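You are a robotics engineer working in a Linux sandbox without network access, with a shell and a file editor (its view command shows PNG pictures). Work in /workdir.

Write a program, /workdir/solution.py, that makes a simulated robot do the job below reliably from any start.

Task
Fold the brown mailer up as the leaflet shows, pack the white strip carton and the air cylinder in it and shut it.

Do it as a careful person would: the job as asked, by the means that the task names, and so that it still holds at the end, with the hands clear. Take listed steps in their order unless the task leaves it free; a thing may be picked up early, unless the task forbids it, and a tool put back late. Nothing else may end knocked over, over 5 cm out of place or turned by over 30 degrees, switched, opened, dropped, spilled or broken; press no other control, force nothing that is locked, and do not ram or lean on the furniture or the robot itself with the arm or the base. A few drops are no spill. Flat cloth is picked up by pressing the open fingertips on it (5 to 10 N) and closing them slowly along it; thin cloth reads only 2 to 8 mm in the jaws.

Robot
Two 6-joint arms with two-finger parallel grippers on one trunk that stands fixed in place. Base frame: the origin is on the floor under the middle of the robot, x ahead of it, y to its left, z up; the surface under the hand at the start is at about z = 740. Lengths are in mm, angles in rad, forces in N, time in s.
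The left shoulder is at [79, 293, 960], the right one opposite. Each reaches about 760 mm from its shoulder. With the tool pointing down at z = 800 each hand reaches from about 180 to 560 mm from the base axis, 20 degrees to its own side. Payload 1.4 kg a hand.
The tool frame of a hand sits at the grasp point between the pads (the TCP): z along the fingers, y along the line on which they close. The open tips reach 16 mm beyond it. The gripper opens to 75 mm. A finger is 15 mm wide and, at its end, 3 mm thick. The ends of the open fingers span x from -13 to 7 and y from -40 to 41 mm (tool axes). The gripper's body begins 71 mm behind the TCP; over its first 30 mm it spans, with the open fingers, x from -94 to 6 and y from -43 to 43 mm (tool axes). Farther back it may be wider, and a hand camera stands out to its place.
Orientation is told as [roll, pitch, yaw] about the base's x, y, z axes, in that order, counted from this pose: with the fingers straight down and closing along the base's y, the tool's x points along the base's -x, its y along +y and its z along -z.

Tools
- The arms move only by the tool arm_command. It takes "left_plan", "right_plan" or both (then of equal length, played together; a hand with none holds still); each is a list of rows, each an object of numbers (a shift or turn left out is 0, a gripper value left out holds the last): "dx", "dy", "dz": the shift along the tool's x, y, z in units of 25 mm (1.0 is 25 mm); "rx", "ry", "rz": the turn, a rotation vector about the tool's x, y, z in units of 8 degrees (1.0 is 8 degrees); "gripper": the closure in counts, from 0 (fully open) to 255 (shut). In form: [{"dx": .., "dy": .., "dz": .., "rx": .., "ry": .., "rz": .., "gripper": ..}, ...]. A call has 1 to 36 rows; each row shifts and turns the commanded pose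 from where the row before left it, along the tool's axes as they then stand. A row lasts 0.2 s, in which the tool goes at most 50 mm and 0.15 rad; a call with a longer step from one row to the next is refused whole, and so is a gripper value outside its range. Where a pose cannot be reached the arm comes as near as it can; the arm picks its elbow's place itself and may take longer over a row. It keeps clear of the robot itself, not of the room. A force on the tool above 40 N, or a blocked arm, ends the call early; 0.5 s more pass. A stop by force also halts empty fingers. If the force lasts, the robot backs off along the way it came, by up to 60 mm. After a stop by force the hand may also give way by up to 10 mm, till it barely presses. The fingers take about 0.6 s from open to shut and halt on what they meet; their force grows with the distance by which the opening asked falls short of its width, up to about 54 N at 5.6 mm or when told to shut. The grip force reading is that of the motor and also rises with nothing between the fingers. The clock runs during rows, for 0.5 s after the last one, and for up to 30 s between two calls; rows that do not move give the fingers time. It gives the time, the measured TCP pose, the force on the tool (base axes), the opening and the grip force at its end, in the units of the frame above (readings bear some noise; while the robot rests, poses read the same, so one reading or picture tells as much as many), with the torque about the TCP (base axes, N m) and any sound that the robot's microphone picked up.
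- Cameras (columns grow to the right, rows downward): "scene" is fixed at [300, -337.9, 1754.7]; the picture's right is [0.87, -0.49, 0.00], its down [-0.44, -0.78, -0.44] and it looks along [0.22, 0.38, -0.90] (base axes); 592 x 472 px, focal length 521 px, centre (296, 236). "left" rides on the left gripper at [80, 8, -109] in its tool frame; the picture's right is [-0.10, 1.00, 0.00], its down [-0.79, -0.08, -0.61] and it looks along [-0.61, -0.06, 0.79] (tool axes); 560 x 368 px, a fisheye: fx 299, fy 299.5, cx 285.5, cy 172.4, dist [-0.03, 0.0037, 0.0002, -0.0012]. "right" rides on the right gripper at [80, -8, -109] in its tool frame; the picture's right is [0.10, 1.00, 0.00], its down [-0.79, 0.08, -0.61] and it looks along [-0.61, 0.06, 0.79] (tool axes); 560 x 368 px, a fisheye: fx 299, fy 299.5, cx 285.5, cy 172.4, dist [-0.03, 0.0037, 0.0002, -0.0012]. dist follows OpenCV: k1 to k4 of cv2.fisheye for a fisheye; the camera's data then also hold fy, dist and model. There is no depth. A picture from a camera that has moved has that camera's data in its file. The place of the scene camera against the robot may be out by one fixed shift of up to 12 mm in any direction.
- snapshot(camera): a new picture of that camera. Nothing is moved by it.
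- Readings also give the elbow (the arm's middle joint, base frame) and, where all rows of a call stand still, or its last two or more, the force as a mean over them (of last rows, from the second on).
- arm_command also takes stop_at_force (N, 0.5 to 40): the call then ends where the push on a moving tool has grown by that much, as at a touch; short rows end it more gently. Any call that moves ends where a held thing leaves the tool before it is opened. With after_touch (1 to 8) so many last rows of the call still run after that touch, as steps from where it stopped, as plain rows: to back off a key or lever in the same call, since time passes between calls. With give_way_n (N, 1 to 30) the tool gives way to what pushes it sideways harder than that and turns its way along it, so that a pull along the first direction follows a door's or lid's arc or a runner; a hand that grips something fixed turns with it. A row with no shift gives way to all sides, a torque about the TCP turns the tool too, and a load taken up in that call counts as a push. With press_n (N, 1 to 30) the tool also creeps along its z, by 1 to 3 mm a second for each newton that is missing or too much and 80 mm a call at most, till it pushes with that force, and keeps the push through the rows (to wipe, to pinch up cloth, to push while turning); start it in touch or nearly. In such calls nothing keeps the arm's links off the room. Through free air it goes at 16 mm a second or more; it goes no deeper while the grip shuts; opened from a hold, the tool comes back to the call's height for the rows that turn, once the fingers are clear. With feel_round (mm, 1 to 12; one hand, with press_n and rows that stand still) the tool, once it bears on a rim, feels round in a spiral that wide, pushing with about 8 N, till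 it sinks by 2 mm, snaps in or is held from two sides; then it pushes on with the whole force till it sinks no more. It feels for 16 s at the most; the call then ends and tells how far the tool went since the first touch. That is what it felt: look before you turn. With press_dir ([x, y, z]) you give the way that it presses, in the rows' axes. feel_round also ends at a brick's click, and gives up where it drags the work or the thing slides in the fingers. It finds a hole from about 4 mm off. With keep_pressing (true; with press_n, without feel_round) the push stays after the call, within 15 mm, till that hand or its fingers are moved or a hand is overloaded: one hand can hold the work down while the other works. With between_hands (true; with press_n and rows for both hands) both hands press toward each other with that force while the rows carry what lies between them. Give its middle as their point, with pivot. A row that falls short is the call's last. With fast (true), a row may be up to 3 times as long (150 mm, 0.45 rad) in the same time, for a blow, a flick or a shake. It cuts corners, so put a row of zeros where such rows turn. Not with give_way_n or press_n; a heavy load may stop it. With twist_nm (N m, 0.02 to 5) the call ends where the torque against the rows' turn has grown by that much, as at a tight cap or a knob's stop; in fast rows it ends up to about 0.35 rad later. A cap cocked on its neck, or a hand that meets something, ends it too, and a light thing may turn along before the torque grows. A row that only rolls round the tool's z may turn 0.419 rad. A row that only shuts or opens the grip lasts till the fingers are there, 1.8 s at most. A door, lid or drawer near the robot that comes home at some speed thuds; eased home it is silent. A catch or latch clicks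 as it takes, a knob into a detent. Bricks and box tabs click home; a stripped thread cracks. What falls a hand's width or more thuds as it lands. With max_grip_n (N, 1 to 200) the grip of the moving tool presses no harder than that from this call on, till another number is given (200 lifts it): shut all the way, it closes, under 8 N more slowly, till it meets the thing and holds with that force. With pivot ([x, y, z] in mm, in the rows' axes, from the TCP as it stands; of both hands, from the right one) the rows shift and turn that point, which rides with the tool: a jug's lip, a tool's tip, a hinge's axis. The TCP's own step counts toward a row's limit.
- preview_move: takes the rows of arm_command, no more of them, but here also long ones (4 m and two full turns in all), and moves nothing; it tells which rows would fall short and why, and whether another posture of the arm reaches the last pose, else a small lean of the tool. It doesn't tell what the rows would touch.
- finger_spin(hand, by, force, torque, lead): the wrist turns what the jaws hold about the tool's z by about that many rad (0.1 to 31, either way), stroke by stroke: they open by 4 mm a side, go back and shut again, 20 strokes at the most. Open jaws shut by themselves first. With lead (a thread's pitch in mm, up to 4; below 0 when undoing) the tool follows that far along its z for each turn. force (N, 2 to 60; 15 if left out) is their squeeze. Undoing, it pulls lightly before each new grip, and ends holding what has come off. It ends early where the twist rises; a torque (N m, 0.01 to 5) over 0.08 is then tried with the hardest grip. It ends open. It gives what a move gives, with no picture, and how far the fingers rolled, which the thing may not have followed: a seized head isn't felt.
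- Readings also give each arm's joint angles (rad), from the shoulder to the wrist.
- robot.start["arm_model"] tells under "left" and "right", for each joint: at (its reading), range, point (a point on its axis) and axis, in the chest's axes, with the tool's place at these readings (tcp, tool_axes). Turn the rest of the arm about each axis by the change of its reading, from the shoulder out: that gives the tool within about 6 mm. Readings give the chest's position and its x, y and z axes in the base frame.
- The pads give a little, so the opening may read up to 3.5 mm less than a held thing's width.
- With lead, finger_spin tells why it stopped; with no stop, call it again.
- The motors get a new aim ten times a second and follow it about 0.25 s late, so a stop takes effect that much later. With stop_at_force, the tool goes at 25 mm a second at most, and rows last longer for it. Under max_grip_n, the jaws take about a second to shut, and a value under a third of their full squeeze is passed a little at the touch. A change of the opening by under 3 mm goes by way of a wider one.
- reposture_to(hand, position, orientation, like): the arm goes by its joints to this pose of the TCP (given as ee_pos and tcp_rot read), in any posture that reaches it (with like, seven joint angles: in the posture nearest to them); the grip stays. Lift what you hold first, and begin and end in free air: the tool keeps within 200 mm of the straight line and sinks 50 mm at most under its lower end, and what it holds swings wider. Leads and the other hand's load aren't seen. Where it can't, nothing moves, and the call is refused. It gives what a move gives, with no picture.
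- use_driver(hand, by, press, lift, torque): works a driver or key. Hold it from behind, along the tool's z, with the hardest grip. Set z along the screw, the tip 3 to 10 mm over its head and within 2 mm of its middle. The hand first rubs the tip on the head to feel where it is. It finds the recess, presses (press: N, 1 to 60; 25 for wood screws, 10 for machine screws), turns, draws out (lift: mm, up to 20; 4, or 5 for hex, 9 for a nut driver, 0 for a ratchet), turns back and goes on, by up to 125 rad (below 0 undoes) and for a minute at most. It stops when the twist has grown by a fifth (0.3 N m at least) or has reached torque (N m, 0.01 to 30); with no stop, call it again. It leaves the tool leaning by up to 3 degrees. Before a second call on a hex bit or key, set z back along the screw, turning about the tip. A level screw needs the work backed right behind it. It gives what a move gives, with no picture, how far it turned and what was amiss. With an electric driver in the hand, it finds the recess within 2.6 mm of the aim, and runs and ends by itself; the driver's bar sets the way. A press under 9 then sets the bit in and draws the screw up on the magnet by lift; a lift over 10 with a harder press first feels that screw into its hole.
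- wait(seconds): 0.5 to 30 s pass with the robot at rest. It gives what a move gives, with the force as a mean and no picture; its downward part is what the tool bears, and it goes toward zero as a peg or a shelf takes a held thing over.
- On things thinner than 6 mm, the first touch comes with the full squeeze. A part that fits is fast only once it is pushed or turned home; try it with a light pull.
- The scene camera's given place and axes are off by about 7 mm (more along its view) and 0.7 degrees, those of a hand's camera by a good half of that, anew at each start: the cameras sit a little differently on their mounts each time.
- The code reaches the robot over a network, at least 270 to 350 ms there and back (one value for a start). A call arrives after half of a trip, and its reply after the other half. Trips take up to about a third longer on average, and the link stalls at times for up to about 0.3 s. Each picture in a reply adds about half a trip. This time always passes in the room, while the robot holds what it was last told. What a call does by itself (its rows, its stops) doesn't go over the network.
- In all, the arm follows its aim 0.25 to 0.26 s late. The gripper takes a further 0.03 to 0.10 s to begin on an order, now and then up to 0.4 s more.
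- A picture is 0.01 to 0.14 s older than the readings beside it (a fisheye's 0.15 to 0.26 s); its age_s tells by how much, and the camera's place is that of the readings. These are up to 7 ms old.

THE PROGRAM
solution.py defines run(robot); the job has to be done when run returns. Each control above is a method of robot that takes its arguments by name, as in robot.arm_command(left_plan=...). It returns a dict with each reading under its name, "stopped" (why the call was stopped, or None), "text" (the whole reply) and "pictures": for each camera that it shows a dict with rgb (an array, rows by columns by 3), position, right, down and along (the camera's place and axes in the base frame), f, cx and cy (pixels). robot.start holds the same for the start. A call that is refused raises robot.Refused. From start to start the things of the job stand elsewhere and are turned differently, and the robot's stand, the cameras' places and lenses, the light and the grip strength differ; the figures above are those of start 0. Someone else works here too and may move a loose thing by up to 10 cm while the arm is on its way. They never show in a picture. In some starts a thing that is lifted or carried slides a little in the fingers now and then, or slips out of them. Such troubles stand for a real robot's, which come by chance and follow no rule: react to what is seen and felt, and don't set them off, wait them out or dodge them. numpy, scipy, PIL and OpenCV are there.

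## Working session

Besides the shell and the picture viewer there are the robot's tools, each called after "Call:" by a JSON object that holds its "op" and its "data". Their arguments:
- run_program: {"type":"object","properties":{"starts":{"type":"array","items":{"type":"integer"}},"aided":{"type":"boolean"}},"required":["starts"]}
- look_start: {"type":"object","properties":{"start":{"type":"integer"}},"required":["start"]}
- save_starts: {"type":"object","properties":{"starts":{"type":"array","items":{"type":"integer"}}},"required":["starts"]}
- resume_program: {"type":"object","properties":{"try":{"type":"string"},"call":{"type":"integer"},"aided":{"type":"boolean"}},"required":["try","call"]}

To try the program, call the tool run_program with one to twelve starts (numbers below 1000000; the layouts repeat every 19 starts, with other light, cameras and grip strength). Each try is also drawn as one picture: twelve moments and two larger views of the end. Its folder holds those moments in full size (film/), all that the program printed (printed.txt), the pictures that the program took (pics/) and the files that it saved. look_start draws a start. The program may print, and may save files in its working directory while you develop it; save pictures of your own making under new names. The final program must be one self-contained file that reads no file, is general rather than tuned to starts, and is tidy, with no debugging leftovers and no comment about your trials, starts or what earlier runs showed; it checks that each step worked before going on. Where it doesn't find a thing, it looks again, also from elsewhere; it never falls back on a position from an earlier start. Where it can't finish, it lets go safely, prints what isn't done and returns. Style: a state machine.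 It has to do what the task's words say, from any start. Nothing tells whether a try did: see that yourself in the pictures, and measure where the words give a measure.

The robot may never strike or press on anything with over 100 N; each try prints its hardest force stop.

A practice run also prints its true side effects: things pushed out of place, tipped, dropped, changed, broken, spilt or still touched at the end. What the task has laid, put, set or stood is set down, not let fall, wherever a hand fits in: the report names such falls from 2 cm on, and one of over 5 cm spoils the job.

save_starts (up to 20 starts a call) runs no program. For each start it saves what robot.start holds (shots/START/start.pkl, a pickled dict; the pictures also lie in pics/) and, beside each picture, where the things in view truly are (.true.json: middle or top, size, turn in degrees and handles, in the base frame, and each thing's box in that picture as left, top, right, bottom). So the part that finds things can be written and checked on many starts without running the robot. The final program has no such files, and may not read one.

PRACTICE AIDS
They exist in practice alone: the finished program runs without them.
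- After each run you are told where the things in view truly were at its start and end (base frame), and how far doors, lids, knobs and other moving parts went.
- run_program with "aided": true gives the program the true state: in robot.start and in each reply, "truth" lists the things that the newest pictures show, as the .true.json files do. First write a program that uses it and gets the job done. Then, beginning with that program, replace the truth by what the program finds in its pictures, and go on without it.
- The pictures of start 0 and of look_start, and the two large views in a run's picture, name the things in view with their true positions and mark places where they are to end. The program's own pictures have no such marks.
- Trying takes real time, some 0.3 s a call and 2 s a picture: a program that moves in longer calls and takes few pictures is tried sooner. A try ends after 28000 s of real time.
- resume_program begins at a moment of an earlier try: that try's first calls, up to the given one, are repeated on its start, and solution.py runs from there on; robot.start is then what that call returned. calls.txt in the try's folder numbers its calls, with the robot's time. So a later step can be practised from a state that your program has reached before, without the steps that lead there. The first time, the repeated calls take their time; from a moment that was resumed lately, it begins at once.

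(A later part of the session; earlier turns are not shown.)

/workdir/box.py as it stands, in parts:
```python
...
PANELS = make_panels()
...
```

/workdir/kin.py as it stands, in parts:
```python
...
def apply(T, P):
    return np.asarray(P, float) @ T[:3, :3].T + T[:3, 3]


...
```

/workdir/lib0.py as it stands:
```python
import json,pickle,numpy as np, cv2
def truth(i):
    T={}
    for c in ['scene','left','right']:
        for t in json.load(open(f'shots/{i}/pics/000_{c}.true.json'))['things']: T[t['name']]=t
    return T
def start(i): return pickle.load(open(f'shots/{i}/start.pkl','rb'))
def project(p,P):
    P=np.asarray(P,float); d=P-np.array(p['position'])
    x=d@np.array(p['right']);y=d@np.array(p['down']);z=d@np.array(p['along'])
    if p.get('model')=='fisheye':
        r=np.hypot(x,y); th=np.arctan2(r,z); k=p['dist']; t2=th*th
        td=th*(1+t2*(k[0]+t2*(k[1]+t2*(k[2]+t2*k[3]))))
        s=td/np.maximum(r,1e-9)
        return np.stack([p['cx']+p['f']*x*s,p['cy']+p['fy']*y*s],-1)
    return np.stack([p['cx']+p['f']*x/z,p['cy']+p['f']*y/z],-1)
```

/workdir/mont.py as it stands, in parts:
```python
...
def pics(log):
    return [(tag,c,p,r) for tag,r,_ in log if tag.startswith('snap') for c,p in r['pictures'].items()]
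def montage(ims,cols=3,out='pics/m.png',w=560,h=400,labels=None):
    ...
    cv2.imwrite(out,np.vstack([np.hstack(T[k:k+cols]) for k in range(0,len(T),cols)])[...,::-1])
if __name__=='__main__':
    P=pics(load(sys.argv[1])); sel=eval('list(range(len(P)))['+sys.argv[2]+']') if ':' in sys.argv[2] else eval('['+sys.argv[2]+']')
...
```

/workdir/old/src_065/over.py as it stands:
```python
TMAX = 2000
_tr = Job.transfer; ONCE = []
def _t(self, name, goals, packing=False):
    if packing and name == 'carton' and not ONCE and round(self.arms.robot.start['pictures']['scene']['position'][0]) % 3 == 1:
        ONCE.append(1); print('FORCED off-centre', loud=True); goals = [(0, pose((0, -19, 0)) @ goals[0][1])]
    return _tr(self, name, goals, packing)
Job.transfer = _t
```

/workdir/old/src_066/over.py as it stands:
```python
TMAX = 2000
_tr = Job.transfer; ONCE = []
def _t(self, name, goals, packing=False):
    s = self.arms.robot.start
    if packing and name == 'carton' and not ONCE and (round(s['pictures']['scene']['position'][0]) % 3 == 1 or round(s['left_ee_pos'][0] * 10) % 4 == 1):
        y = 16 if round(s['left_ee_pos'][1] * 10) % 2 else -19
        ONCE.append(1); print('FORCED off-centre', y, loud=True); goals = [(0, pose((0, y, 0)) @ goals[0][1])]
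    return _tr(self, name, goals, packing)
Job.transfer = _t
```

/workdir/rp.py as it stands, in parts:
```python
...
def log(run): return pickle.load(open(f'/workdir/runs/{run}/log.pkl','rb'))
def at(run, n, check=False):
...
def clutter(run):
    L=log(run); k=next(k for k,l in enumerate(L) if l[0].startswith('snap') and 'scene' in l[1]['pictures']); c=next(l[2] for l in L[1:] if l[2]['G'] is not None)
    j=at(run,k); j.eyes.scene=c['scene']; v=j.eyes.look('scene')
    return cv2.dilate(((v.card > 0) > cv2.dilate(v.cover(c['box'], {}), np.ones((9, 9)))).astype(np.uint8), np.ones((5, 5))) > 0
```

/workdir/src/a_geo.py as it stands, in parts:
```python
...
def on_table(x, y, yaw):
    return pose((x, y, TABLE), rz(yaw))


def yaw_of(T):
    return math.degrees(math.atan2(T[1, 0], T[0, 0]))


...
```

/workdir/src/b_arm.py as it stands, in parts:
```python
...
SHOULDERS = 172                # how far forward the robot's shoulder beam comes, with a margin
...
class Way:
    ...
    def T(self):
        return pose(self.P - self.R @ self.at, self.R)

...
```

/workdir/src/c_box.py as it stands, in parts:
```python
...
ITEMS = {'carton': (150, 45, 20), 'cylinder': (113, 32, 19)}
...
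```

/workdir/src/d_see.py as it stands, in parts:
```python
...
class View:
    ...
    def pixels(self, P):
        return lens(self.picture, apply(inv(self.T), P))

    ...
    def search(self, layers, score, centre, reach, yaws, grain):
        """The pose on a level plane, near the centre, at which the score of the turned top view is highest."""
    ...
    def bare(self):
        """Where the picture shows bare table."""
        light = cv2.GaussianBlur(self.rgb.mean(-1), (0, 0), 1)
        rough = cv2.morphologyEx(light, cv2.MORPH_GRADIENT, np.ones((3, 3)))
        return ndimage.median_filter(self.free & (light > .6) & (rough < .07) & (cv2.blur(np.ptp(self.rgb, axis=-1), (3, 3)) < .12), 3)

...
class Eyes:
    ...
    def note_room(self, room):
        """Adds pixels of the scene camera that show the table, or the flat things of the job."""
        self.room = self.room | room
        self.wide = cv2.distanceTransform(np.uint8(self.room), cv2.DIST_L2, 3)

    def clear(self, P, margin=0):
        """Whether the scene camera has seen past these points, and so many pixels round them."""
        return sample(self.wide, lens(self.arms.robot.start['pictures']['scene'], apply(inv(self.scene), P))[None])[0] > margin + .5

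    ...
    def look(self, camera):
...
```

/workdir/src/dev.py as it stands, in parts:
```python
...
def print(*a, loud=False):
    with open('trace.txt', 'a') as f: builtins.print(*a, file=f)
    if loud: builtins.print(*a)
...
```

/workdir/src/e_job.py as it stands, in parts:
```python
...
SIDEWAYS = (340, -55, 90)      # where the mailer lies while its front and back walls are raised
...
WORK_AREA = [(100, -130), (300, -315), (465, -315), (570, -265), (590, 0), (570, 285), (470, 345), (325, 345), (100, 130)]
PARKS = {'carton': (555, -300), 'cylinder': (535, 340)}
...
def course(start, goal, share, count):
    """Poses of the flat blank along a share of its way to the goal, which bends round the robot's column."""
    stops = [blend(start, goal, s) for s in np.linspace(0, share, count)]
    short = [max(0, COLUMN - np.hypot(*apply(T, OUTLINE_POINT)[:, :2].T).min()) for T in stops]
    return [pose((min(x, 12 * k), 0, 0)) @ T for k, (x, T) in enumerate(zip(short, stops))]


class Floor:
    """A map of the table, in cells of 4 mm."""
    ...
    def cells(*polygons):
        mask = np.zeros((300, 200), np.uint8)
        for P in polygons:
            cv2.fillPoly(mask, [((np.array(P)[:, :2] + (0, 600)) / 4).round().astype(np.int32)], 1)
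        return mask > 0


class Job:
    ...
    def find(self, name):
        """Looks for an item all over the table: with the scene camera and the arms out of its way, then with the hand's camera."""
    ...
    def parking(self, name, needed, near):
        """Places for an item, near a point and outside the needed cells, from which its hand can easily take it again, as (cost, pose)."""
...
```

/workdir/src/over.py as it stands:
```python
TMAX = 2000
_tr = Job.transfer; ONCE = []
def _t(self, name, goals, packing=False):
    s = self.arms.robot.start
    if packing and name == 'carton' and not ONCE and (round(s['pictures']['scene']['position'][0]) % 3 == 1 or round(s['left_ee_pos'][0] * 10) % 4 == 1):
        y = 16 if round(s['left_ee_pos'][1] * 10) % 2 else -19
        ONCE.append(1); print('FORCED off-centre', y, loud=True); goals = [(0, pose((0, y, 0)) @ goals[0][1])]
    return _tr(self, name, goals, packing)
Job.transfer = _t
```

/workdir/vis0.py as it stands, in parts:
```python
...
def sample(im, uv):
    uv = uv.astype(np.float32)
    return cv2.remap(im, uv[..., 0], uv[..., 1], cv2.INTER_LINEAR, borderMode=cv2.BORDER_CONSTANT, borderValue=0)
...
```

```bash
cd /workdir; rm src/over.py; cat tr.sh; awk '/^== .* crease_back/{p=1} p' runs/066_start179/trace.txt | cut -c1-190 | head -120
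```

```text
#!/bin/bash
# tr.sh DIR FROM [N] [width]
sed -n "/^== .* $2/,\$p" runs/$1*/trace.txt | head -${3:-60} | cut -c1-${4:-200}
== 63 crease_back t=134 11:54:39
64 pin_from_:4 r(-35,15,115)d(-0,1,1)F(-1,2,0)w0
65 pin_from_:5 r(-20,15,17)d(2,-2,3)F(-0,1,0)w0
66 pin_from_:6 r(-20,15,3)d(-2,4,-6)F(2,-2,16)w0 M(334,-52,88.5)
67 take_edge:14 l(308,0,95)d(1,-2,1)F(-1,0,1)w0
68 take_edge:20 l(304,0,14)d(1,-2,0)F(-0,-0,2)w0 M(334,-53,88.5)
69 take_edge:21 l(293,0,0)d(-1,-3,2)F(6,0,4)w0 M(334,-53,88.4)
70 take_edge:22 l(290,0,32)d(2,-4,-3)F(4,-5,-1)w0 M(333,-56,87.8) B=4 flap=1 Lo=-1 lid=4
71 take_edge:24 l(229,0,139)d(8,-2,-7)F(2,1,-2)w0 B=19 flap=5 lid=22
72 take_edge:25 l(308,0,45)d(-1,-0,2)F(-3,3,2)w0 B=2 flap=1 lid=5
73 scoop:3 l(303,0,4)d(3,-2,1)F(0,1,1)w56
74 scoop:4 l(278,0,4)d(2,-1,-0)F(-0,-1,-0)w56
75 pinch:2 l(267,0,58)d(0,-0,0)F(-4,3,2)w56 M(333,-56,88.1) B=4 lid=6
76 pinch:3 l(267,0,58)d(0,-0,-1)F(1,-1,0)w2g58 B=8 lid=9
77 crease_ba:8 l(86,0,216)d(9,2,-1)F(-1,-3,-2)w2g58 M(333,-55,88.1 t0 z1) B=68 F=1 lid=16
78 crease_ba:11 l(204,0,162)d(2,0,-2)F(1,-1,1)w2g58 M(333,-55,88.1) B=40 flap=-1 lid=9
== 78 crease_front t=172 11:55:39
79 crease_fr:7 r(-140,15,75)d(-1,1,-2)F(0,0,-2)w0 M(333,-57,87.8 t1 z1) B=39
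80 crease_fr:9 l(266,0,64)d(1,-0,-1)F(-2,2,1)w2g58 M(331,-54,87.5 t13 z14) B=26 flap=-1 lid=6
81 scoop:3 r(-130,15,14)d(-2,-1,0)F(-1,0,2)w56
82 scoop:4 r(-105,15,14)d(0,-1,-2)F(1,-1,-1)w56
83 pinch:2 r(-87,15,73)d(0,1,-3)F(1,-1,-2)w56 M(332,-53,87.5 t17 z18) B=29
84 pinch:3 r(-87,15,73)d(0,1,-2)F(1,1,0)w2g58 M(332,-51,87.7 t25 z28) B=35 lid=8
85 crease_fr:12 l(320,-10,160)d(2,-1,-2)F(0,-2,-1)w50 M(332,-52,87.8 t26 z27) B=26 lid=6
86 crease_fr:15 r(-90,15,33)d(4,1,4)F(-1,-0,-0)w2g58 M(333,-52,87.3 t6 z6) F=36
87 crease_fr:18 r(-145,15,80)d(1,2,-0)F(0,2,-2)w30 M(323,-48,95.8 t23 z24) B=25 F=14
88 pin_from_:4 r(-35,15,115)d(2,1,-1)F(-2,3,-1)w0 M(323,-47,95.8 t25 z25)
89 pin_from_:5 r(-20,15,17)d(1,-2,-1)F(-0,-0,1)w0 M(323,-45,96.7 t7 z8) B=24
90 pin_from_:6 r(-20,15,3)d(-1,4,-6)F(2,-1,13)w0 M(322,-44,96.6) B=18
91 see:3 #20 scene
   see 0.93 33615 M(323,-43,96.6) err(1.4,-0.8,-0.3)
   see 0.37 31716 M(318,-33,93.8) err(11.1,2.6,-3.1)
   see 0.84 33628 M(323,-44,96.8) err(0.1,-0.9,-0.1)
   see 0.96 33619 M(323,-43,96.6) err(0.8,-0.9,-0.3) F=11/14 B=18/18 tilt=1/?
== 91 back_wall t=199 11:56:30
92 back_wall:9 l(121,10,27)d(8,-8,9)F(10,-1,3)w0 M(324,-124,98.0) B=16 flap=1 Lw=-2 lid=8
93 back_wall:12 l(21,10,37)d(3,-11,-10)F(9,1,4)w0 M(323,-138,96.2 t12 z12) B=22 F=13 Lw=-8 lid=90 Ro=2
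94 back_wall:13 lid=91
95 back_wall:15 l(90,10,55)d(-0,-2,-3)F(0,-1,-0)w0 M(323,-138,96.2 t11 z12) B=23 lid=52
96 see:3 #21 scene
   see 0.10 12122 M(324,-82,81.4) err(55.4,-7.0,-15.1)
   see 0.20 12261 M(325,-119,90.8) err(18.9,-4.4,-5.7)
   see 0.37 13563 M(322,-122,92.0) err(15.9,-1.1,-4.5) B=8/23 tilt=18/?
97 stand_asi:9 l(90,10,260)d(-0,-1,-5)F(0,1,-1)w0 M(322,-138,96.2 t12 z12) B=22
98 stand_asi:10 l(452,-29,305)d(-1,1,-0)F(-1,2,-2)w75 M(322,-138,96.1 t12 z12) Lw=-7
99 stand_asi:9 r(-26,8,260)d(0,-2,-6)F(-0,0,-0)w0 M(319,-144,93.7) flap=1 lid=50 Ro=0
100 stand_asi:10 r(-483,150,305)d(1,0,2)F(3,0,-4)w75 M(319,-144,94.0)
101 overviews:9 l(567,45,305)d(-1,-1,-1)F(-1,1,-1)w75
102 overviews:10 #22 scene
103 overviews:12 l(452,-29,305)d(1,0,-1)F(1,0,-1)w75 flap=1
   see 0.17 17429 M(318,-108,84.6) err(35.8,-0.7,-9.7)
   see 0.90 21134 M(319,-143,93.8) err(0.8,0.2,-0.5)
   see 0.75 20878 M(317,-134,93.0) err(9.8,1.3,-1.2) B=58/? tilt=6/?
== 103 back_wall t=240 11:57:32
104 pin_from_:4 r(-35,15,115)d(2,-1,-2)F(-1,0,1)w0 M(319,-144,93.7) B=22 Lo=-1 Lw=-7 lid=50 Ro=0
105 pin_from_:5 r(-20,15,17)d(1,0,1)F(1,-0,0)w0
106 pin_from_:6 r(-20,15,3)d(-3,-1,-6)F(1,-0,16)w0
107 back_wall:9 l(121,10,27)d(1,2,1)F(2,1,2)w0 M(319,-144,93.9) flap=1 Lw=-7
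108 back_wall:12 l(21,10,37)d(-11,1,5)F(9,3,10)w0 M(319,-145,93.9) B=140 LBe=-10 lid=2 RBe=-10
109 back_wall:13 M(319,-145,94.1) B=141 LBe=-13 lid=1 RBe=-13
110 back_wall:15 l(90,10,55)d(-2,0,-3)F(-3,-2,-2)w0 B=85 LBe=-1 lid=21 RBe=-1
111 see:3 #23 scene
   see 0.99 12332 M(319,-143,94.1) err(1.8,0.3,-0.3)
   see 0.89 10817 M(319,-144,94.0) err(1.4,0.3,-0.4)
   see 0.98 12306 M(319,-144,94.2) err(1.6,0.6,-0.2) B=67/85 tilt=0/?
== 111 back_wall t=271 11:58:17
== 111 front_wall t=271 11:58:17
112 front_wal:10 l(10,-68,17)d(1,3,11)F(-0,2,2)w0 r(-142,9,18)d(-1,2,1)F(0,1,1)w0 M(364,29,94.1 t0 z1) B=112 flap=2 lid=51
113 front_wal:11 l(10,-68,3)d(2,4,-0)F(2,2,24)w0 M(359,47,94.1 t0 z1) B=121 lid=50
114 front_wal:13 r(-111,9,5)d(-0,1,-2)F(-2,-2,-0)w0 M(359,47,94.1 t1 z1)
115 front_wal:15 r(-22,9,36)d(3,16,-9)F(-2,-1,-1)w0
116 front_wal:16
117 front_wal:18 r(-105,9,62)d(4,-0,0)F(2,3,0)w0 M(359,47,94.1 t0 z1)
118 front_wal:19 l(330,60,200)d(-316,-113,-155)F(0,0,-1)w0 r(-140,10,95)d(2,0,-0)F(-1,0,0)w0 M(359,47,94.2 t0 z1) B=91 lid=28 left hand out of reach, approached as far as the arm can: row 8 
119 front_wal:19 l(330,60,200)d(1,-0,-1)F(-2,-2,1)w0 r(-140,10,95)d(2,0,-0)F(-0,-2,-0)w0 M(359,47,94.1 t0 z1) B=86 LBe=-1
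120 see:3 #24 scene RBe=-1
   see 0.00 -16190 M(320,-143,94.2) err(-187.0,53.6,-0.2)
   see 0.07 -6306 M(295,-89,111.8) err(-131.4,74.5,17.4)
   see 0.46 4978 M(287,-25,94.1) err(-66.4,77.4,-0.3) F=-68/13
121 stand_asi:9 l(325,-4,260)d(4,3,-1)F(1,4,-3)w0
122 stand_asi:10 l(553,-20,305)d(2,5,-5)F(-2,2,-2)w75 M(359,47,94.0 t0 z1)
123 stand_asi:9 r(-140,10,260)d(2,1,1)F(0,-0,-1)w0 M(359,47,94.1 t0 z1) B=86 LBe=-1
124 stand_asi:10 r(-389,117,305)d(1,-2,0)F(3,1,-3)w75 M(359,47,94.0 t0 z1)
125 overviews:9 l(664,59,305)d(0,-0,-3)F(-0,-0,-1)w75
126 overviews:10 #25 scene
127 overviews:12 l(553,-20,305)d(4,3,-2)F(-1,2,-2)w75 B=86 flap=2 LBe=-1 Lw=-7 lid=28
   see 0.02 4395 M(273,-50,118.6) err(-90.6,93.0,24.3)
   see 0.01 105 M(269,-66,122.7) err(-106.2,97.3,28.4)
   see 0.04 -3029 M(295,-89,111.8) err(-131.6,73.8,17.5) F=82/?
   see 0.60 18545 M(337,47,94.2) err(0.9,21.8,-0.1)
   see 0.67 19481 M(320,45,94.1) err(0.8,38.9,-0.2)
   see 0.45 16244 M(346,-18,94.0) err(-64.2,17.0,-0.3) B=67/86 lid=-4/28 tilt=2/? F=112/?
   see 0.76 19531 M(360,48,94.2) err(0.8,-1.7,-0.1)
   see 0.97 22261 M(360,48,94.2) err(0.5,-1.2,-0.1)
   see 0.38 12716 M(321,-1,94.0) err(-45.1,41.0,-0.2) B=56/86 lid=44/28 tilt=23/? F=14/?
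128 anchor:6 left(-0.5,0.3,-0.6) t=328.6
129 anchor:6 right(1.2,0.7,0.8) t=329.6
== 129 front_wall t=330 11:59:29
130 front_wal:10 l(10,-45,17)d(-10,3,19)F(1,3,7)w0 r(-142,32,18)d(1,2,-1)F(1,1,1)w0 M(369,70,94.9) B=137 flap=-2 F=5 LBe=-3 lid=57 RBe=-3
131 front_wal:11 l(10,-45,3)d(-13,6,20)F(1,2,30)w0 M(369,70,94.8) B=145 flap=-12 LBe=-17 lid=51 RBe=-17
132 front_wal:13 r(-111,32,5)d(1,-1,0)F(0,-0,0)w0 B=150 flap=-10 LBe=-30 lid=45 RBe=-30
133 front_wal:15 r(-22,32,36)d(-7,21,-20)F(-1,0,1)w0 B=162 flap=-5 LBe=-73 lid=27 RBe=-73
134 front_wal:16 LBe=-79 lid=25 RBe=-79
135 front_wal:18 r(-105,32,62)d(1,2,-1)F(-0,2,-1)w0
136 front_wal:19 l(330,60,200)d(-2,-0,-1)F(0,-2,1)w0 r(-140,10,95)d(1,-0,-1)F(1,-0,1)w0 M(370,81,95.6) B=106 flap=-1 F=6 lid=30
137 see:3 #26 scene
   see 0.61 20576 M(372,82,95.5) err(0.4,-2.4,-0.4)
   see 0.70 23588 M(370,82,95.5) err(0.6,-0.9,-0.4)
   see 0.72 23541 M(370,82,95.5) err(0.5,-0.9,-0.4) F=4/6
138 anchor:6 left(-0.2,-1.1,-0.9) t=367.2
139 anchor:6 right(0.9,-0.4,-1.2) t=368.3
== 139 front_wall t=368 12:00:24
140 front_wal:10 l(10,-45,17)d(-9,1,15)F(1,2,5)w0 r(-142,32,18)d(-1,1,1)F(-1,3,1)w0 M(377,101,95.4) B=152 flap=-3 F=7 LBe=-47 RBe=-47
141 front_wal:11 l(10,-45,3)d(-14,2,14)F(3,4,30)w0 M(378,103,95.3) B=163 flap=-15 LBe=-76 lid=22 RBe=-76
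142 front_wal:13 r(-111,32,5)d(-29,2,1)F(-1,0,2)w0 M(382,113,93.5) B=155 flap=-2 F=6 LBe=-64 lid=30 RBe=-64 stopped: stopped in row 6 (right hand): the force on the tool passed its limit at 
TROUBLE 142 front_wall a move was cut short (stopped in row 6 (right hand): the force on the tool passed its limit at 40 N  [('front_wall', 1478), ('move', 970), ('go', 371)]
front_wall: a move was cut short (stopped in row 6 (right hand): the force on the tool passed its limit at 40 N (the readings are from after the stop); the commanded pose is now the measured
143 let_go:6 l(3,-43,72)d(-0,2,-15)F(1,1,0)w0 M(381,110,93.4) B=135 F=7 LBe=-45 lid=33 RBe=-45
144 let_go:6 r(-175,34,34)d(0,2,-8)F(0,0,-2)w0
145 stand_asi:9 l(3,-43,260)d(-1,1,-13)F(1,1,-1)w0 M(381,108,92.8) B=106 lid=30
```

```bash
cd /workdir && cat > st2.py <<'EOF'
import glob,re,sys
from plan import *
print(PANELS['left wing'][3], SHOULDERS)
out=[]
for d in sorted(glob.glob('runs/06[1-9]_*')):
    try: L=open(d+'/trace.txt').read().split('\n')
    except: continue
    M=None; B=None; marks={}
    for l in L:
        m=re.search(r' M\((\d+),(-?\d+),(-?[\d.]+)',l)
        if m and not l.startswith(' '): M=tuple(map(float,m.groups()))
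        m=re.search(r' B=(-?\d+)',l)
        if m and not l.startswith(' '): B=int(m[1])
        m=re.match(r'== \d+ (\w+)',l)
        if m and m[1] not in marks: marks[m[1]]=(M,B)
    def cl(M): return apply(on_table(*M),[(x,y,0) for x,y in PANELS['left wing'][3]])[:,0].min()
    if 'back_wall' in marks:
        a,b=marks['crease_back'],marks['back_wall']
        out.append((round(cl(b[0])),d[5:],a[0],round(cl(a[0])),b[0],b[1],marks.get('front_wall')))
for o in sorted(out)[:14]+sorted(out)[-3:]: print(*o)
print(len(out), np.median([o[0] for o in out]))
EOF
python3 st2.py; awk '/^== .* tuck/{p=1} p' runs/066_start175/trace.txt | cut -c1-170 | sed -n '28,62p'
```

```text
[(126, 92), (229, 92), (211, 145), (174, 145), (156, 135), (140, 122), (129, 106)] 172
154 066_start179 (334.0, -52.0, 88.3) 194 (322.0, -44.0, 96.6) 18 ((319.0, -145.0, 94.1), 85)
156 063_start132 (345.0, -55.0, 89.0) 203 (332.0, -46.0, 99.0) 19 ((335.0, -119.0, 100.0), 83)
175 061_start108 (332.0, -61.0, 88.4) 192 (323.0, -61.0, 90.9) 26 ((323.0, -61.0, 90.5), 81)
178 063_start129 (341.0, -42.0, 88.2) 202 (331.0, -42.0, 92.3) 26 ((331.0, -43.0, 92.3), 81)
185 062_start125 (333.0, -59.0, 90.5) 186 (332.0, -53.0, 90.5) 25 ((332.0, -54.0, 90.5), 81)
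187 061_start112 (337.0, -52.0, 91.1) 188 (334.0, -52.0, 90.5) 26 ((334.0, -52.0, 90.3), 81)
187 064_start150 (332.0, -51.0, 89.5) 189 (329.0, -48.0, 89.1) 26 ((329.0, -49.0, 89.1), 82)
188 063_start131 (334.0, -49.0, 89.7) 190 (330.0, -47.0, 89.1) 27 ((330.0, -48.0, 89.1), 81)
188 063_start146 (333.0, -63.0, 90.0) 188 (330.0, -61.0, 89.0) 26 ((330.0, -62.0, 89.0), 80)
189 061_start98 (339.0, -59.0, 88.6) 198 (333.0, -61.0, 89.8) 26 ((333.0, -62.0, 89.7), 80)
189 066_start175 (332.0, -55.0, 89.8) 188 (331.0, -54.0, 89.1) 25 ((331.0, -55.0, 89.0), 81)
190 062_start126 (329.0, -56.0, 88.8) 188 (328.0, -55.0, 87.8) 27 ((328.0, -56.0, 87.8), 81)
190 063_start105 (338.0, -52.0, 91.1) 189 (338.0, -51.0, 90.7) 27 ((338.0, -51.0, 90.9), 81)
190 064_start156 (333.0, -51.0, 89.5) 190 (332.0, -51.0, 88.9) 26 ((332.0, -52.0, 88.6), 81)
209 066_start161 (345.0, -53.0, 88.6) 204 (345.0, -49.0, 87.0) 25 ((345.0, -51.0, 87.0), 81)
209 066_start181 (345.0, -40.0, 87.7) 207 (345.0, -41.0, 87.0) 27 ((345.0, -41.0, 87.2), 80)
210 064_start152 (346.0, -45.0, 86.3) 213 (344.0, -38.0, 86.4) 25 ((344.0, -39.0, 87.0), 81)
66 199.0
400 lower_wed:6 r(31,0,142)d(6,-1,0)F(1,1,6)w31 flap=119 lid=30
401 lower_wed:6 r(17,0,134)d(8,1,3)F(0,1,4)w31 Lw=87 lid=39 RFe=90 Rw=87
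402 lower_wed:6 r(6,0,124)d(8,2,4)F(4,3,2)w31 flap=118 Lw=88 lid=48 Rw=88
403 lower_wed:6 r(-2,0,114)d(9,2,5)F(0,1,2)w32 flap=117 lid=56
404 lower_wed:6 r(-9,0,104)d(7,3,8)F(-1,0,4)w32 M(402,9,-2.3) flap=116 LFe=90 lid=62
405 lower_wed:6 r(-13,-0,95)d(8,1,9)F(1,2,-0)w31 flap=115 lid=68
406 lower_wed:6 r(-15,0,88)d(6,1,9)F(1,1,4)w32 lid=73
407 lower_wed:6 r(-16,0,85)d(6,2,9)F(-0,2,2)w31 flap=114 Lw=89 lid=74 Rw=89
408 tuck:15 r(-14,0,79)d(4,-2,2)F(-1,-0,2)w46 M(402,8,-2.3) flap=91 lid=82
409 tuck:18 r(-17,0,72)d(4,-8,-8)F(-2,0,2)w64 M(400,7,-2.6) flap=84 lid=95
410 press_lid:2 r(-18,0,62)d(3,-9,-2)F(-1,-1,12)w64 M(400,6,-2.5) flap=83 lid=96
411 press_lid:3
412 press_lid:4 r(-18,0,94)d(1,-5,-7)F(-0,-1,-1)w64 M(400,6,-2.6)
413 press_lid:5
414 rise:7 l(-45,200,130)d(0,1,-1)F(1,-0,2)w50 r(-45,-200,130)d(-3,-1,-3)F(-3,1,-0)w64 M(400,6,-2.0) LBe=90 Li=103 Lo=90 RBe=90
415 see:3 #49 scene
   see 0.76 7083 M(407,7,-2.6) err(-1.5,0.4,-0.0)
   see 0.77 7011 M(406,9,-2.8) err(-1.9,2.6,-0.2)
   see 0.76 7051 M(407,5,-2.6) err(-0.9,-1.1,0.0)
   see 0.76 7079 M(407,7,-2.6) err(-1.4,0.4,-0.1) lid=88/? flap=84/? Lw=89/89 Rw=89/89
== 415 tuck t=1000 12:15:51
== 415 shut t=1000 12:15:51
416 shut:2 l(-20,200,110)d(-1,-0,-0)F(-1,-1,-0)w75
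417 shut:3 #50 left M(400,6,-2.5) flap=83 F=83 lid=96
418 shut:4 l(-45,200,130)d(-1,0,-2)F(-1,1,-2)w75
   see 0.74 12582 M(407,-0,-1.7) err(-0.6,-7.2,1.4) B=83/? lid=93/96 flap=84/83
419 shut:10 r(-18,0,89)d(2,-4,1)F(0,-1,1)w0 M(400,6,-2.6) B=86
420 press_lid:2 r(-18,-0,62)d(-7,-15,-2)F(-2,-4,14)w0
421 press_lid:3 M(400,7,-2.6)
422 press_lid:4 r(-18,0,94)d(1,-5,-7)F(-1,-0,-1)w0 M(401,8,-2.6)
423 press_lid:5
424 rise:7 l(-45,200,130)d(0,0,-1)F(0,0,-1)w75 r(-45,-200,130)d(0,-1,-2)F(0,0,-0)w0 M(401,8,-2.4) Lo=90
425 see:3 #51 scene
   see 0.77 7076 M(407,8,-2.6) err(-1.3,-0.4,0.4)
== 425 shut t=1051 12:16:54
```

```bash
cd /workdir && grep -n "item\|^==.*\(clear\|pack\|turn_b\)" runs/066_start163/trace.txt | cut -c1-120 | head -32; for s in 161 176 181 182 186; do echo $s; awk '/^== .* pack carton/{p=1} /^== .* wing left/{p=0} p' runs/066_start$s/trace.txt | grep "item\|shift:1[01]\|^==" | cut -c1-100 | tr '\n' '|' | sed 's/ t=[0-9]* [0-9:]*//g; s/  */ /g'; echo; done
```

```text
43:== 37 clear_table t=80 11:52:46
47:   item carton 0.84 (451,-408,128) err(2.5,0.9,0.1)
51:   item cylinder 0.84 (444,254,-165) err(-12.4,-2.0,0.1)
70:   item cylinder 0.89 (451,258,-164) err(-4.8,0.4,0.6)
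79:== 69 turn_blank t=164 11:54:42
87:== 75 turn_blank t=179 11:55:05
95:== 81 turn_blank t=192 11:55:25
110:== 94 turn_blank t=225 11:56:05
125:== 107 turn_blank t=255 11:56:46
211:== 176 turn_back t=454 12:01:25
219:== 182 turn_back t=468 12:01:50
227:== 188 turn_back t=484 12:02:16
493:== 414 pack carton t=1028 12:14:59
500:   item carton 0.83 (450,-412,128) err(0.7,3.8,0.1)
511:   item carton 0.70 (416,30,-89) err(2.3,3.9,-0.9)
523:== 439 pack carton t=1088 12:16:15
533:   item carton 0.74 (431,35,-85) err(0.3,4.2,0.1)
545:== 458 pack carton t=1130 12:17:04
546:== 458 pack cylinder t=1130 12:17:04
565:== 473 pack cylinder t=1163 12:17:42
584:== 488 pack cylinder t=1196 12:18:18
603:== 503 pack cylinder t=1230 12:18:56
622:== 518 pack cylinder t=1264 12:19:34
641:== 533 pack cylinder t=1298 12:20:08
660:== 548 pack cylinder t=1332 12:20:42
679:== 563 pack cylinder t=1366 12:21:17
698:== 578 pack cylinder t=1400 12:21:49
717:== 593 pack cylinder t=1435 12:22:24
161
== 295 pack carton| item carton 0.87 (584,-299,25) err(-2.2,-2.2,-1.0)| item carton 0.71 (400,-7,92) err(-0.7,0.1,1.0)|== 312 pack carton|318 shift:10 r(8,-20,24)d(-1,-2,-3)F(-4,-5,-1)w46 LBe=90| item carton 0.75 (405,5,88) err(-2.0,-1.9,-2.0)|== 326 pack carton| item carton 0.74 (428,7,90) err(-0.8,-1.7,-0.5)|== 337 pack carton|== 337 pack cylinder| item cylinder 0.90 (499,398,-35) err(-12.2,-3.7,0.0)| item cylinder 0.87 (371,6,-87) err(-8.9,-1.1,-0.5)|== 354 pack cylinder|
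176
== 325 pack carton| item carton 0.84 (508,-332,-154) err(-0.4,2.8,-0.0)| item carton 0.72 (407,-5,-89) err(1.7,2.8,1.0)|== 342 pack carton|348 shift:10 r(8,-20,24)d(-3,-3,-2)F(0,-3,-0)w46 LFe=90| item carton 0.74 (408,9,-90) err(3.4,2.1,-0.5)|== 356 pack carton| item carton 0.76 (430,12,-89) err(1.4,1.9,1.0)|== 367 pack carton|== 367 pack cylinder| item cylinder 0.92 (536,338,156) err(-10.4,-1.0,1.0)| item cylinder 0.87 (374,12,-87) err(-11.1,-2.4,1.5)|== 384 pack cylinder|
181
== 295 pack carton| item carton 0.85 (675,-409,0) err(-4.5,-2.3,0.3)| item carton 0.67 (408,37,92) err(3.4,-3.0,-0.2)|== 312 pack carton|318 shift:10 r(8,-20,24)d(-3,-2,-6)F(1,1,-1)w47 lid=7| item carton 0.72 (406,21,92) err(2.6,-3.8,-0.2)|== 326 pack carton| item carton 0.70 (432,23,92) err(2.6,-4.3,-0.2)|== 337 pack carton|== 337 pack cylinder| item cylinder 0.87 (633,265,180) err(-6.2,-0.7,0.3)| item cylinder 0.86 (370,22,-86) err(-8.3,1.4,-0.2)|== 355 pack cylinder|
182
== 306 pack carton| item carton 0.83 (459,-419,128) err(-1.2,2.5,0.6)| item carton 0.69 (391,-7,-89) err(1.3,1.7,0.6)|== 323 pack carton|329 shift:10 r(8,-20,24)d(-2,-4,-3)F(-2,-2,-1)w47 M(390,6,0.7) Lo=90| item carton 0.77 (395,9,-90) err(1.9,4.2,-0.9)|== 337 pack carton| item carton 0.78 (417,13,-89) err(1.9,3.7,-0.4)|== 353 pack carton|== 353 pack cylinder| item cylinder 0.89 (635,262,180) err(-12.0,3.3,0.1)| item cylinder 0.87 (358,11,-85) err(-11.2,-0.0,0.6)|== 371 pack cylinder|
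186
== 305 pack carton| item carton 0.87 (537,-319,24) err(-0.7,-1.7,-1.5)| item carton 0.89 (512,-308,34) err(1.6,1.9,-0.5)| item carton 0.85 (511,-308,34) err(0.4,1.9,-0.5)| item carton 0.71 (404,-1,92) err(-0.2,-1.5,0.5)|== 337 pack carton|343 shift:10 r(8,-20,24)d(-2,-3,-3)F(-2,-3,-1)w46 Lt=81| item carton 0.73 (405,16,90) err(1.3,-1.6,-1.0)|== 351 pack carton| item carton 0.72 (429,15,88) err(-0.9,-2.6,-1.5)|== 362 pack carton|== 362 pack cylinder| item cylinder 0.89 (576,350,180) err(-12.4,2.5,-1.0)| item cylinder 0.87 (372,15,-89) err(-12.3,1.9,-0.5)|== 379 pack cylinder|
```

```bash
cd /workdir && sed -n 43,79p runs/066_start163/trace.txt | cut -c1-130; cat > q8.py <<'EOF'
from rp import *
import mont,sys
def setup(run):
    L=log(run); end=next(k for k,l in enumerate(L) if 'drag' in l[0] or 'pick' in l[0])
    ks=[k for k,l in enumerate(L[:end]) if l[0].startswith('snap') and np.abs(l[2]['scene']-L[1][2]['scene']).max()>0]
    j=at(run,ks[-1],True); j.eyes.clutter=clutter(run); views=[]; hv=[]
    for k in ks:
        jj=at(run,k); jj.eyes.clutter=j.eyes.clutter; c=list(L[k][1]['pictures'])[0]; (views if c=='scene' else hv).append(jj.eyes.look(c))
    j.overviews=lambda: iter(views)
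    for n in ITEMS: j.find(n)
    stops = course(j.box, on_table(*SIDEWAYS), 1, 25)
    panels = [np.c_[outline, np.zeros(len(outline))] for _, _, _, outline in PANELS.values()]
    needed = Floor.cells(WORK_AREA) | ndimage.binary_dilation(Floor.cells(*[apply(T, P) for T in stops for P in panels]), iterations=5)
    return j,views,hv,needed
def picture(j,needed):
    c=np.concatenate([j.eyes.clear(Floor.POINTS[k]) for k in range(300)]).reshape(300,200)
    im=np.zeros((300,200,3),np.uint8); im[...,1]=200*c; im[...,0]=255*needed; im[...,2]=255*j.bare
    return np.ascontiguousarray(im[::-1,::-1].transpose(1,0,2))
if __name__=='__main__':
    j,views,hv,needed=setup(sys.argv[1]); a=picture(j,needed)
    for v in views: j.eyes.note_room(v.bare())
    for v in hv: j.bare |= sample(np.uint8(v.bare()), v.pixels(Floor.POINTS)) > 0
    for n in ITEMS: s=j.parking(n,needed,PARKS[n]); print(n,len(s),[(round(c),T[:2,3].tolist(),round(yaw_of(T))) for c,T in s[:12]])
    mont.montage([views[0].picture['rgb'],a,picture(j,needed)]+[v.picture['rgb'] for v in hv]+[views[-1].picture['rgb']],3,w=560,h=400)
EOF
python3 q8.py 066_start163
```

```text
== 37 clear_table t=80 11:52:46
38 overviews:9 r(44,-228,305)d(3,-1,-0)F(-1,-1,-1)w75 M(433,-60,-29.1)
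39 overviews:10 #15 scene
40 overviews:12 r(65,-521,305)d(4,2,-1)F(-2,3,-4)w75 M(433,-60,-29.0)
   item carton 0.84 (451,-408,128) err(2.5,0.9,0.1)
41 overviews:9 r(44,-228,305)d(2,-1,-0)F(-1,-1,-1)w75 M(433,-60,-29.1)
42 overviews:10 #16 scene
43 overviews:12 r(65,-521,305)d(1,-0,-1)F(2,0,0)w75 M(433,-60,-29.0)
   item cylinder 0.84 (444,254,-165) err(-12.4,-2.0,0.1)
44 overviews:9 r(44,-228,305)d(2,-1,-2)F(-2,-1,-1)w75 M(433,-60,-29.1)
45 overviews:10 #17 scene
46 overviews:12 r(65,-521,305)d(2,-1,0)F(2,-1,2)w75 M(433,-60,-29.0)
47 overviews:9 l(-457,396,305)d(2,0,1)F(2,3,3)w75 r(94,-372,305)d(3,-0,-0)F(-1,-0,-1)w75
48 overviews:10 #18 scene
49 overviews:12 l(-331,346,305)d(1,1,1)F(-1,-2,-1)w75 r(65,-521,305)d(1,2,-2)F(-3,2,-3)w75
50 overviews:9 l(-246,238,305)d(-1,0,2)F(-1,1,-2)w75 r(-35,-636,305)d(2,0,-0)F(2,-2,2)w75
51 overviews:10 #19 scene
52 overviews:12 l(-331,346,305)d(2,-1,2)F(-1,-3,-4)w75 r(65,-521,305)d(2,0,0)F(-3,1,-4)w75
53 overviews:9 l(-593,376,305)d(4,1,1)F(1,-1,-0)w75
54 overviews:10 #20 scene
55 overviews:12 l(-331,346,305)d(-3,0,2)F(-1,-0,1)w75
56 find_room:7 l(-187,333,265)d(1,3,4)F(-5,-4,-4)w75
57 find_room:8 #21 left
58 find_room:7 l(-274,285,265)d(2,3,1)F(1,2,1)w75
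59 find_room:8 #22 left
60 pick:8 l(-184,189,100)d(1,-0,5)F(0,0,0)w75 M(433,-60,-29.1)
61 look_at:2 #23 left
   item cylinder 0.89 (451,258,-164) err(-4.8,0.4,0.6)
62 pick:18 l(-137,273,7)d(4,-0,7)F(-2,-2,6)w54 M(433,-60,-29.3)
63 pick:19 l(-137,273,7)d(5,0,7)F(-1,-1,2)w34
64 transfer:9 l(-137,273,102)d(-3,-1,-4)F(-3,0,-2)w33
65 transfer:10 l(82,330,102)d(-2,-3,-2)F(8,1,-1)w33
66 transfer:11 l(82,330,21)d(-2,-3,1)F(2,-1,1)w33
67 set_down:3 l(82,330,7)d(-3,-4,6)F(-9,-2,5)w33
68 set_down:4 l(82,330,7)d(2,-1,10)F(-1,-1,1)w62
69 set_down:5 l(82,330,102)d(-0,-1,-4)F(2,0,-1)w62
== 69 turn_blank t=164 11:54:42
carton 150 [(38, [570.0, -360.0], 0), (40, [555.0, -375.0], 0), (40, [555.0, -360.0], 0), (41, [585.0, -345.0], 0), (42, [570.0, -360.0], -25), (43, [570.0, -375.0], 0), (46, [540.0, -390.0], 0), (46, [585.0, -360.0], 25), (46, [585.0, -360.0], -25), (46, [525.0, -360.0], 0), (47, [555.0, -390.0], 0), (47, [570.0, -375.0], -25)]
cylinder 150 [(158, [655.0, 205.0], 0), (163, [670.0, 205.0], 0), (173, [670.0, 205.0], -25), (174, [655.0, 205.0], -25), (185, [655.0, 205.0], -50), (185, [670.0, 205.0], 25), (186, [640.0, 205.0], -50), (194, [655.0, 220.0], -50), (196, [655.0, 220.0], -25), (201, [670.0, 220.0], -25), (206, [640.0, 220.0], -25), (212, [670.0, 235.0], -25)]
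```

View /workdir/pics/m.png

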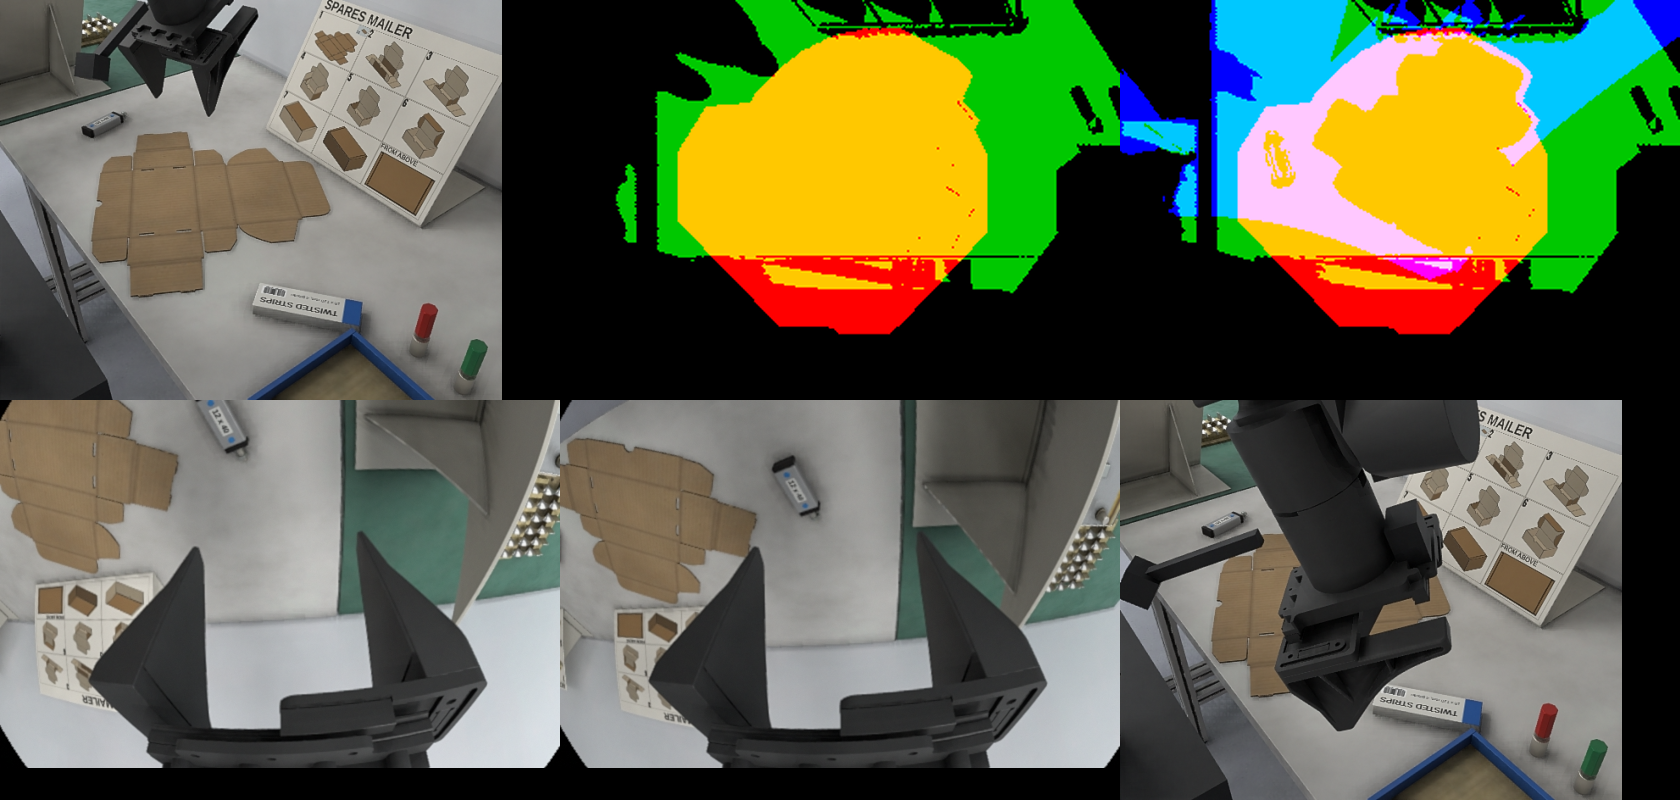

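```bash
cd /workdir && for d in runs/06[2-6]_*; do grep -A2 "shut:3" $d/trace.txt | grep "see" | head -1 | sed "s#^ *see#${d:5}#; s/M([^)]*)//; s/flap.*//"; done | awk '{split($5,b,"[=/]"); split($6,l,"[=/]"); print b[2]+l[2], $0}' | sort -n | awk 'NR<12 || NR%8==0'; grep -A2 "shut:3" runs/066_start175/trace.txt | grep see | cut -c1-90; cat v1.py; python3 v1.py 066_start175 "[417]"
```

```text
174 063_start105 0.84 13756  err(-2.5,1.5,-0.1) B=92/91 lid=82/81 
176 066_start175 0.74 12582  err(-0.6,-7.2,1.4) B=83/? lid=93/96 
177 064_start156 0.75 12610  err(0.0,-5.5,1.0) B=85/86 lid=92/96 
177 065_start164 0.89 14200  err(1.4,0.1,0.6) B=86/86 lid=91/97 
178 062_start114 0.88 13504  err(1.8,-0.5,0.6) B=89/? lid=89/94 
178 062_start117 0.93 12904  err(1.0,1.7,0.1) B=89/? lid=89/95 
178 062_start121 0.95 12538  err(0.2,1.0,-0.2) B=89/? lid=89/94 
178 062_start126 0.90 13515  err(2.5,0.0,0.8) B=88/86 lid=90/96 
178 063_start133 0.92 13222  err(0.1,-0.2,0.2) B=90/89 lid=88/93 
178 063_start134 0.91 13407  err(1.5,-3.6,-0.3) B=89/89 lid=89/94 
178 064_start132 0.87 13954  err(0.7,0.5,0.2) B=89/89 lid=89/94 
178 065_start174 0.89 13185  err(1.7,0.8,0.0) B=88/86 lid=90/96 
179 063_start129 0.94 13513  err(0.2,3.6,0.2) B=89/87 lid=90/95 
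179 064_start153 0.90 12358  err(1.7,1.4,-0.3) B=90/89 lid=89/93 
180 062_start119 0.83 12703  err(0.4,2.1,0.5) B=92/90 lid=88/92 
180 065_start162 0.72 12195  err(0.5,3.1,0.5) B=93/91 lid=87/91 
   see 0.74 12582 M(407,-0,-1.7) err(-0.6,-7.2,1.4) B=83/? lid=93/96 flap=84/83
   see 0.72 12520 M(408,-0,-1.6) err(-0.4,-8.5,1.4) B=82/? lid=94/96 flap=84/83
   see 0.71 12588 M(409,2,-1.7) err(0.1,-7.2,1.4) B=83/? lid=93/96 flap=84/83
   see 0.71 12636 M(409,2,-2.1) err(-0.5,-8.7,1.2) B=82/? lid=93/96 flap=84/83
   see 0.75 12518 M(412,5,-2.1) err(-0.7,-8.2,1.3) B=82/? lid=93/96 flap=84/82
   see 0.73 12341 M(411,4,-2.2) err(-1.2,-9.6,1.2) B=82/86 lid=93/96 flap=84/82
   see 0.73 12217 M(411,4,-2.2) err(-1.8,-9.4,1.2) B=82/86 lid=93/96 flap=84/82
   see 0.75 12288 M(410,2,-2.4) err(-2.3,-11.2,1.0) B=81/86 lid=94/96 flap=84/82
   see 0.74 12265 M(410,4,-2.3) err(-2.1,-9.3,1.2) B=82/86 lid=93/96 flap=84/82
   see 0.73 12304 M(410,4,-2.3) err(-2.2,-9.4,1.1) B=83/86 lid=93/96 flap=84/82
import sys,pickle,mont
L=pickle.load(open(f'runs/{sys.argv[1]}/log.pkl','rb'))
ims=[];lab=[]
for n in eval(sys.argv[2]):
    tag,r,_=L[n]
    for c,p in r['pictures'].items():
        a=p['rgb']
        if c=='scene': a=a[130:400,130:430]
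        ims.append(a); lab.append(tag+' '+c)
mont.montage(ims,int(sys.argv[3]) if len(sys.argv)>3 else 3,labels=lab,w=560,h=368)
```

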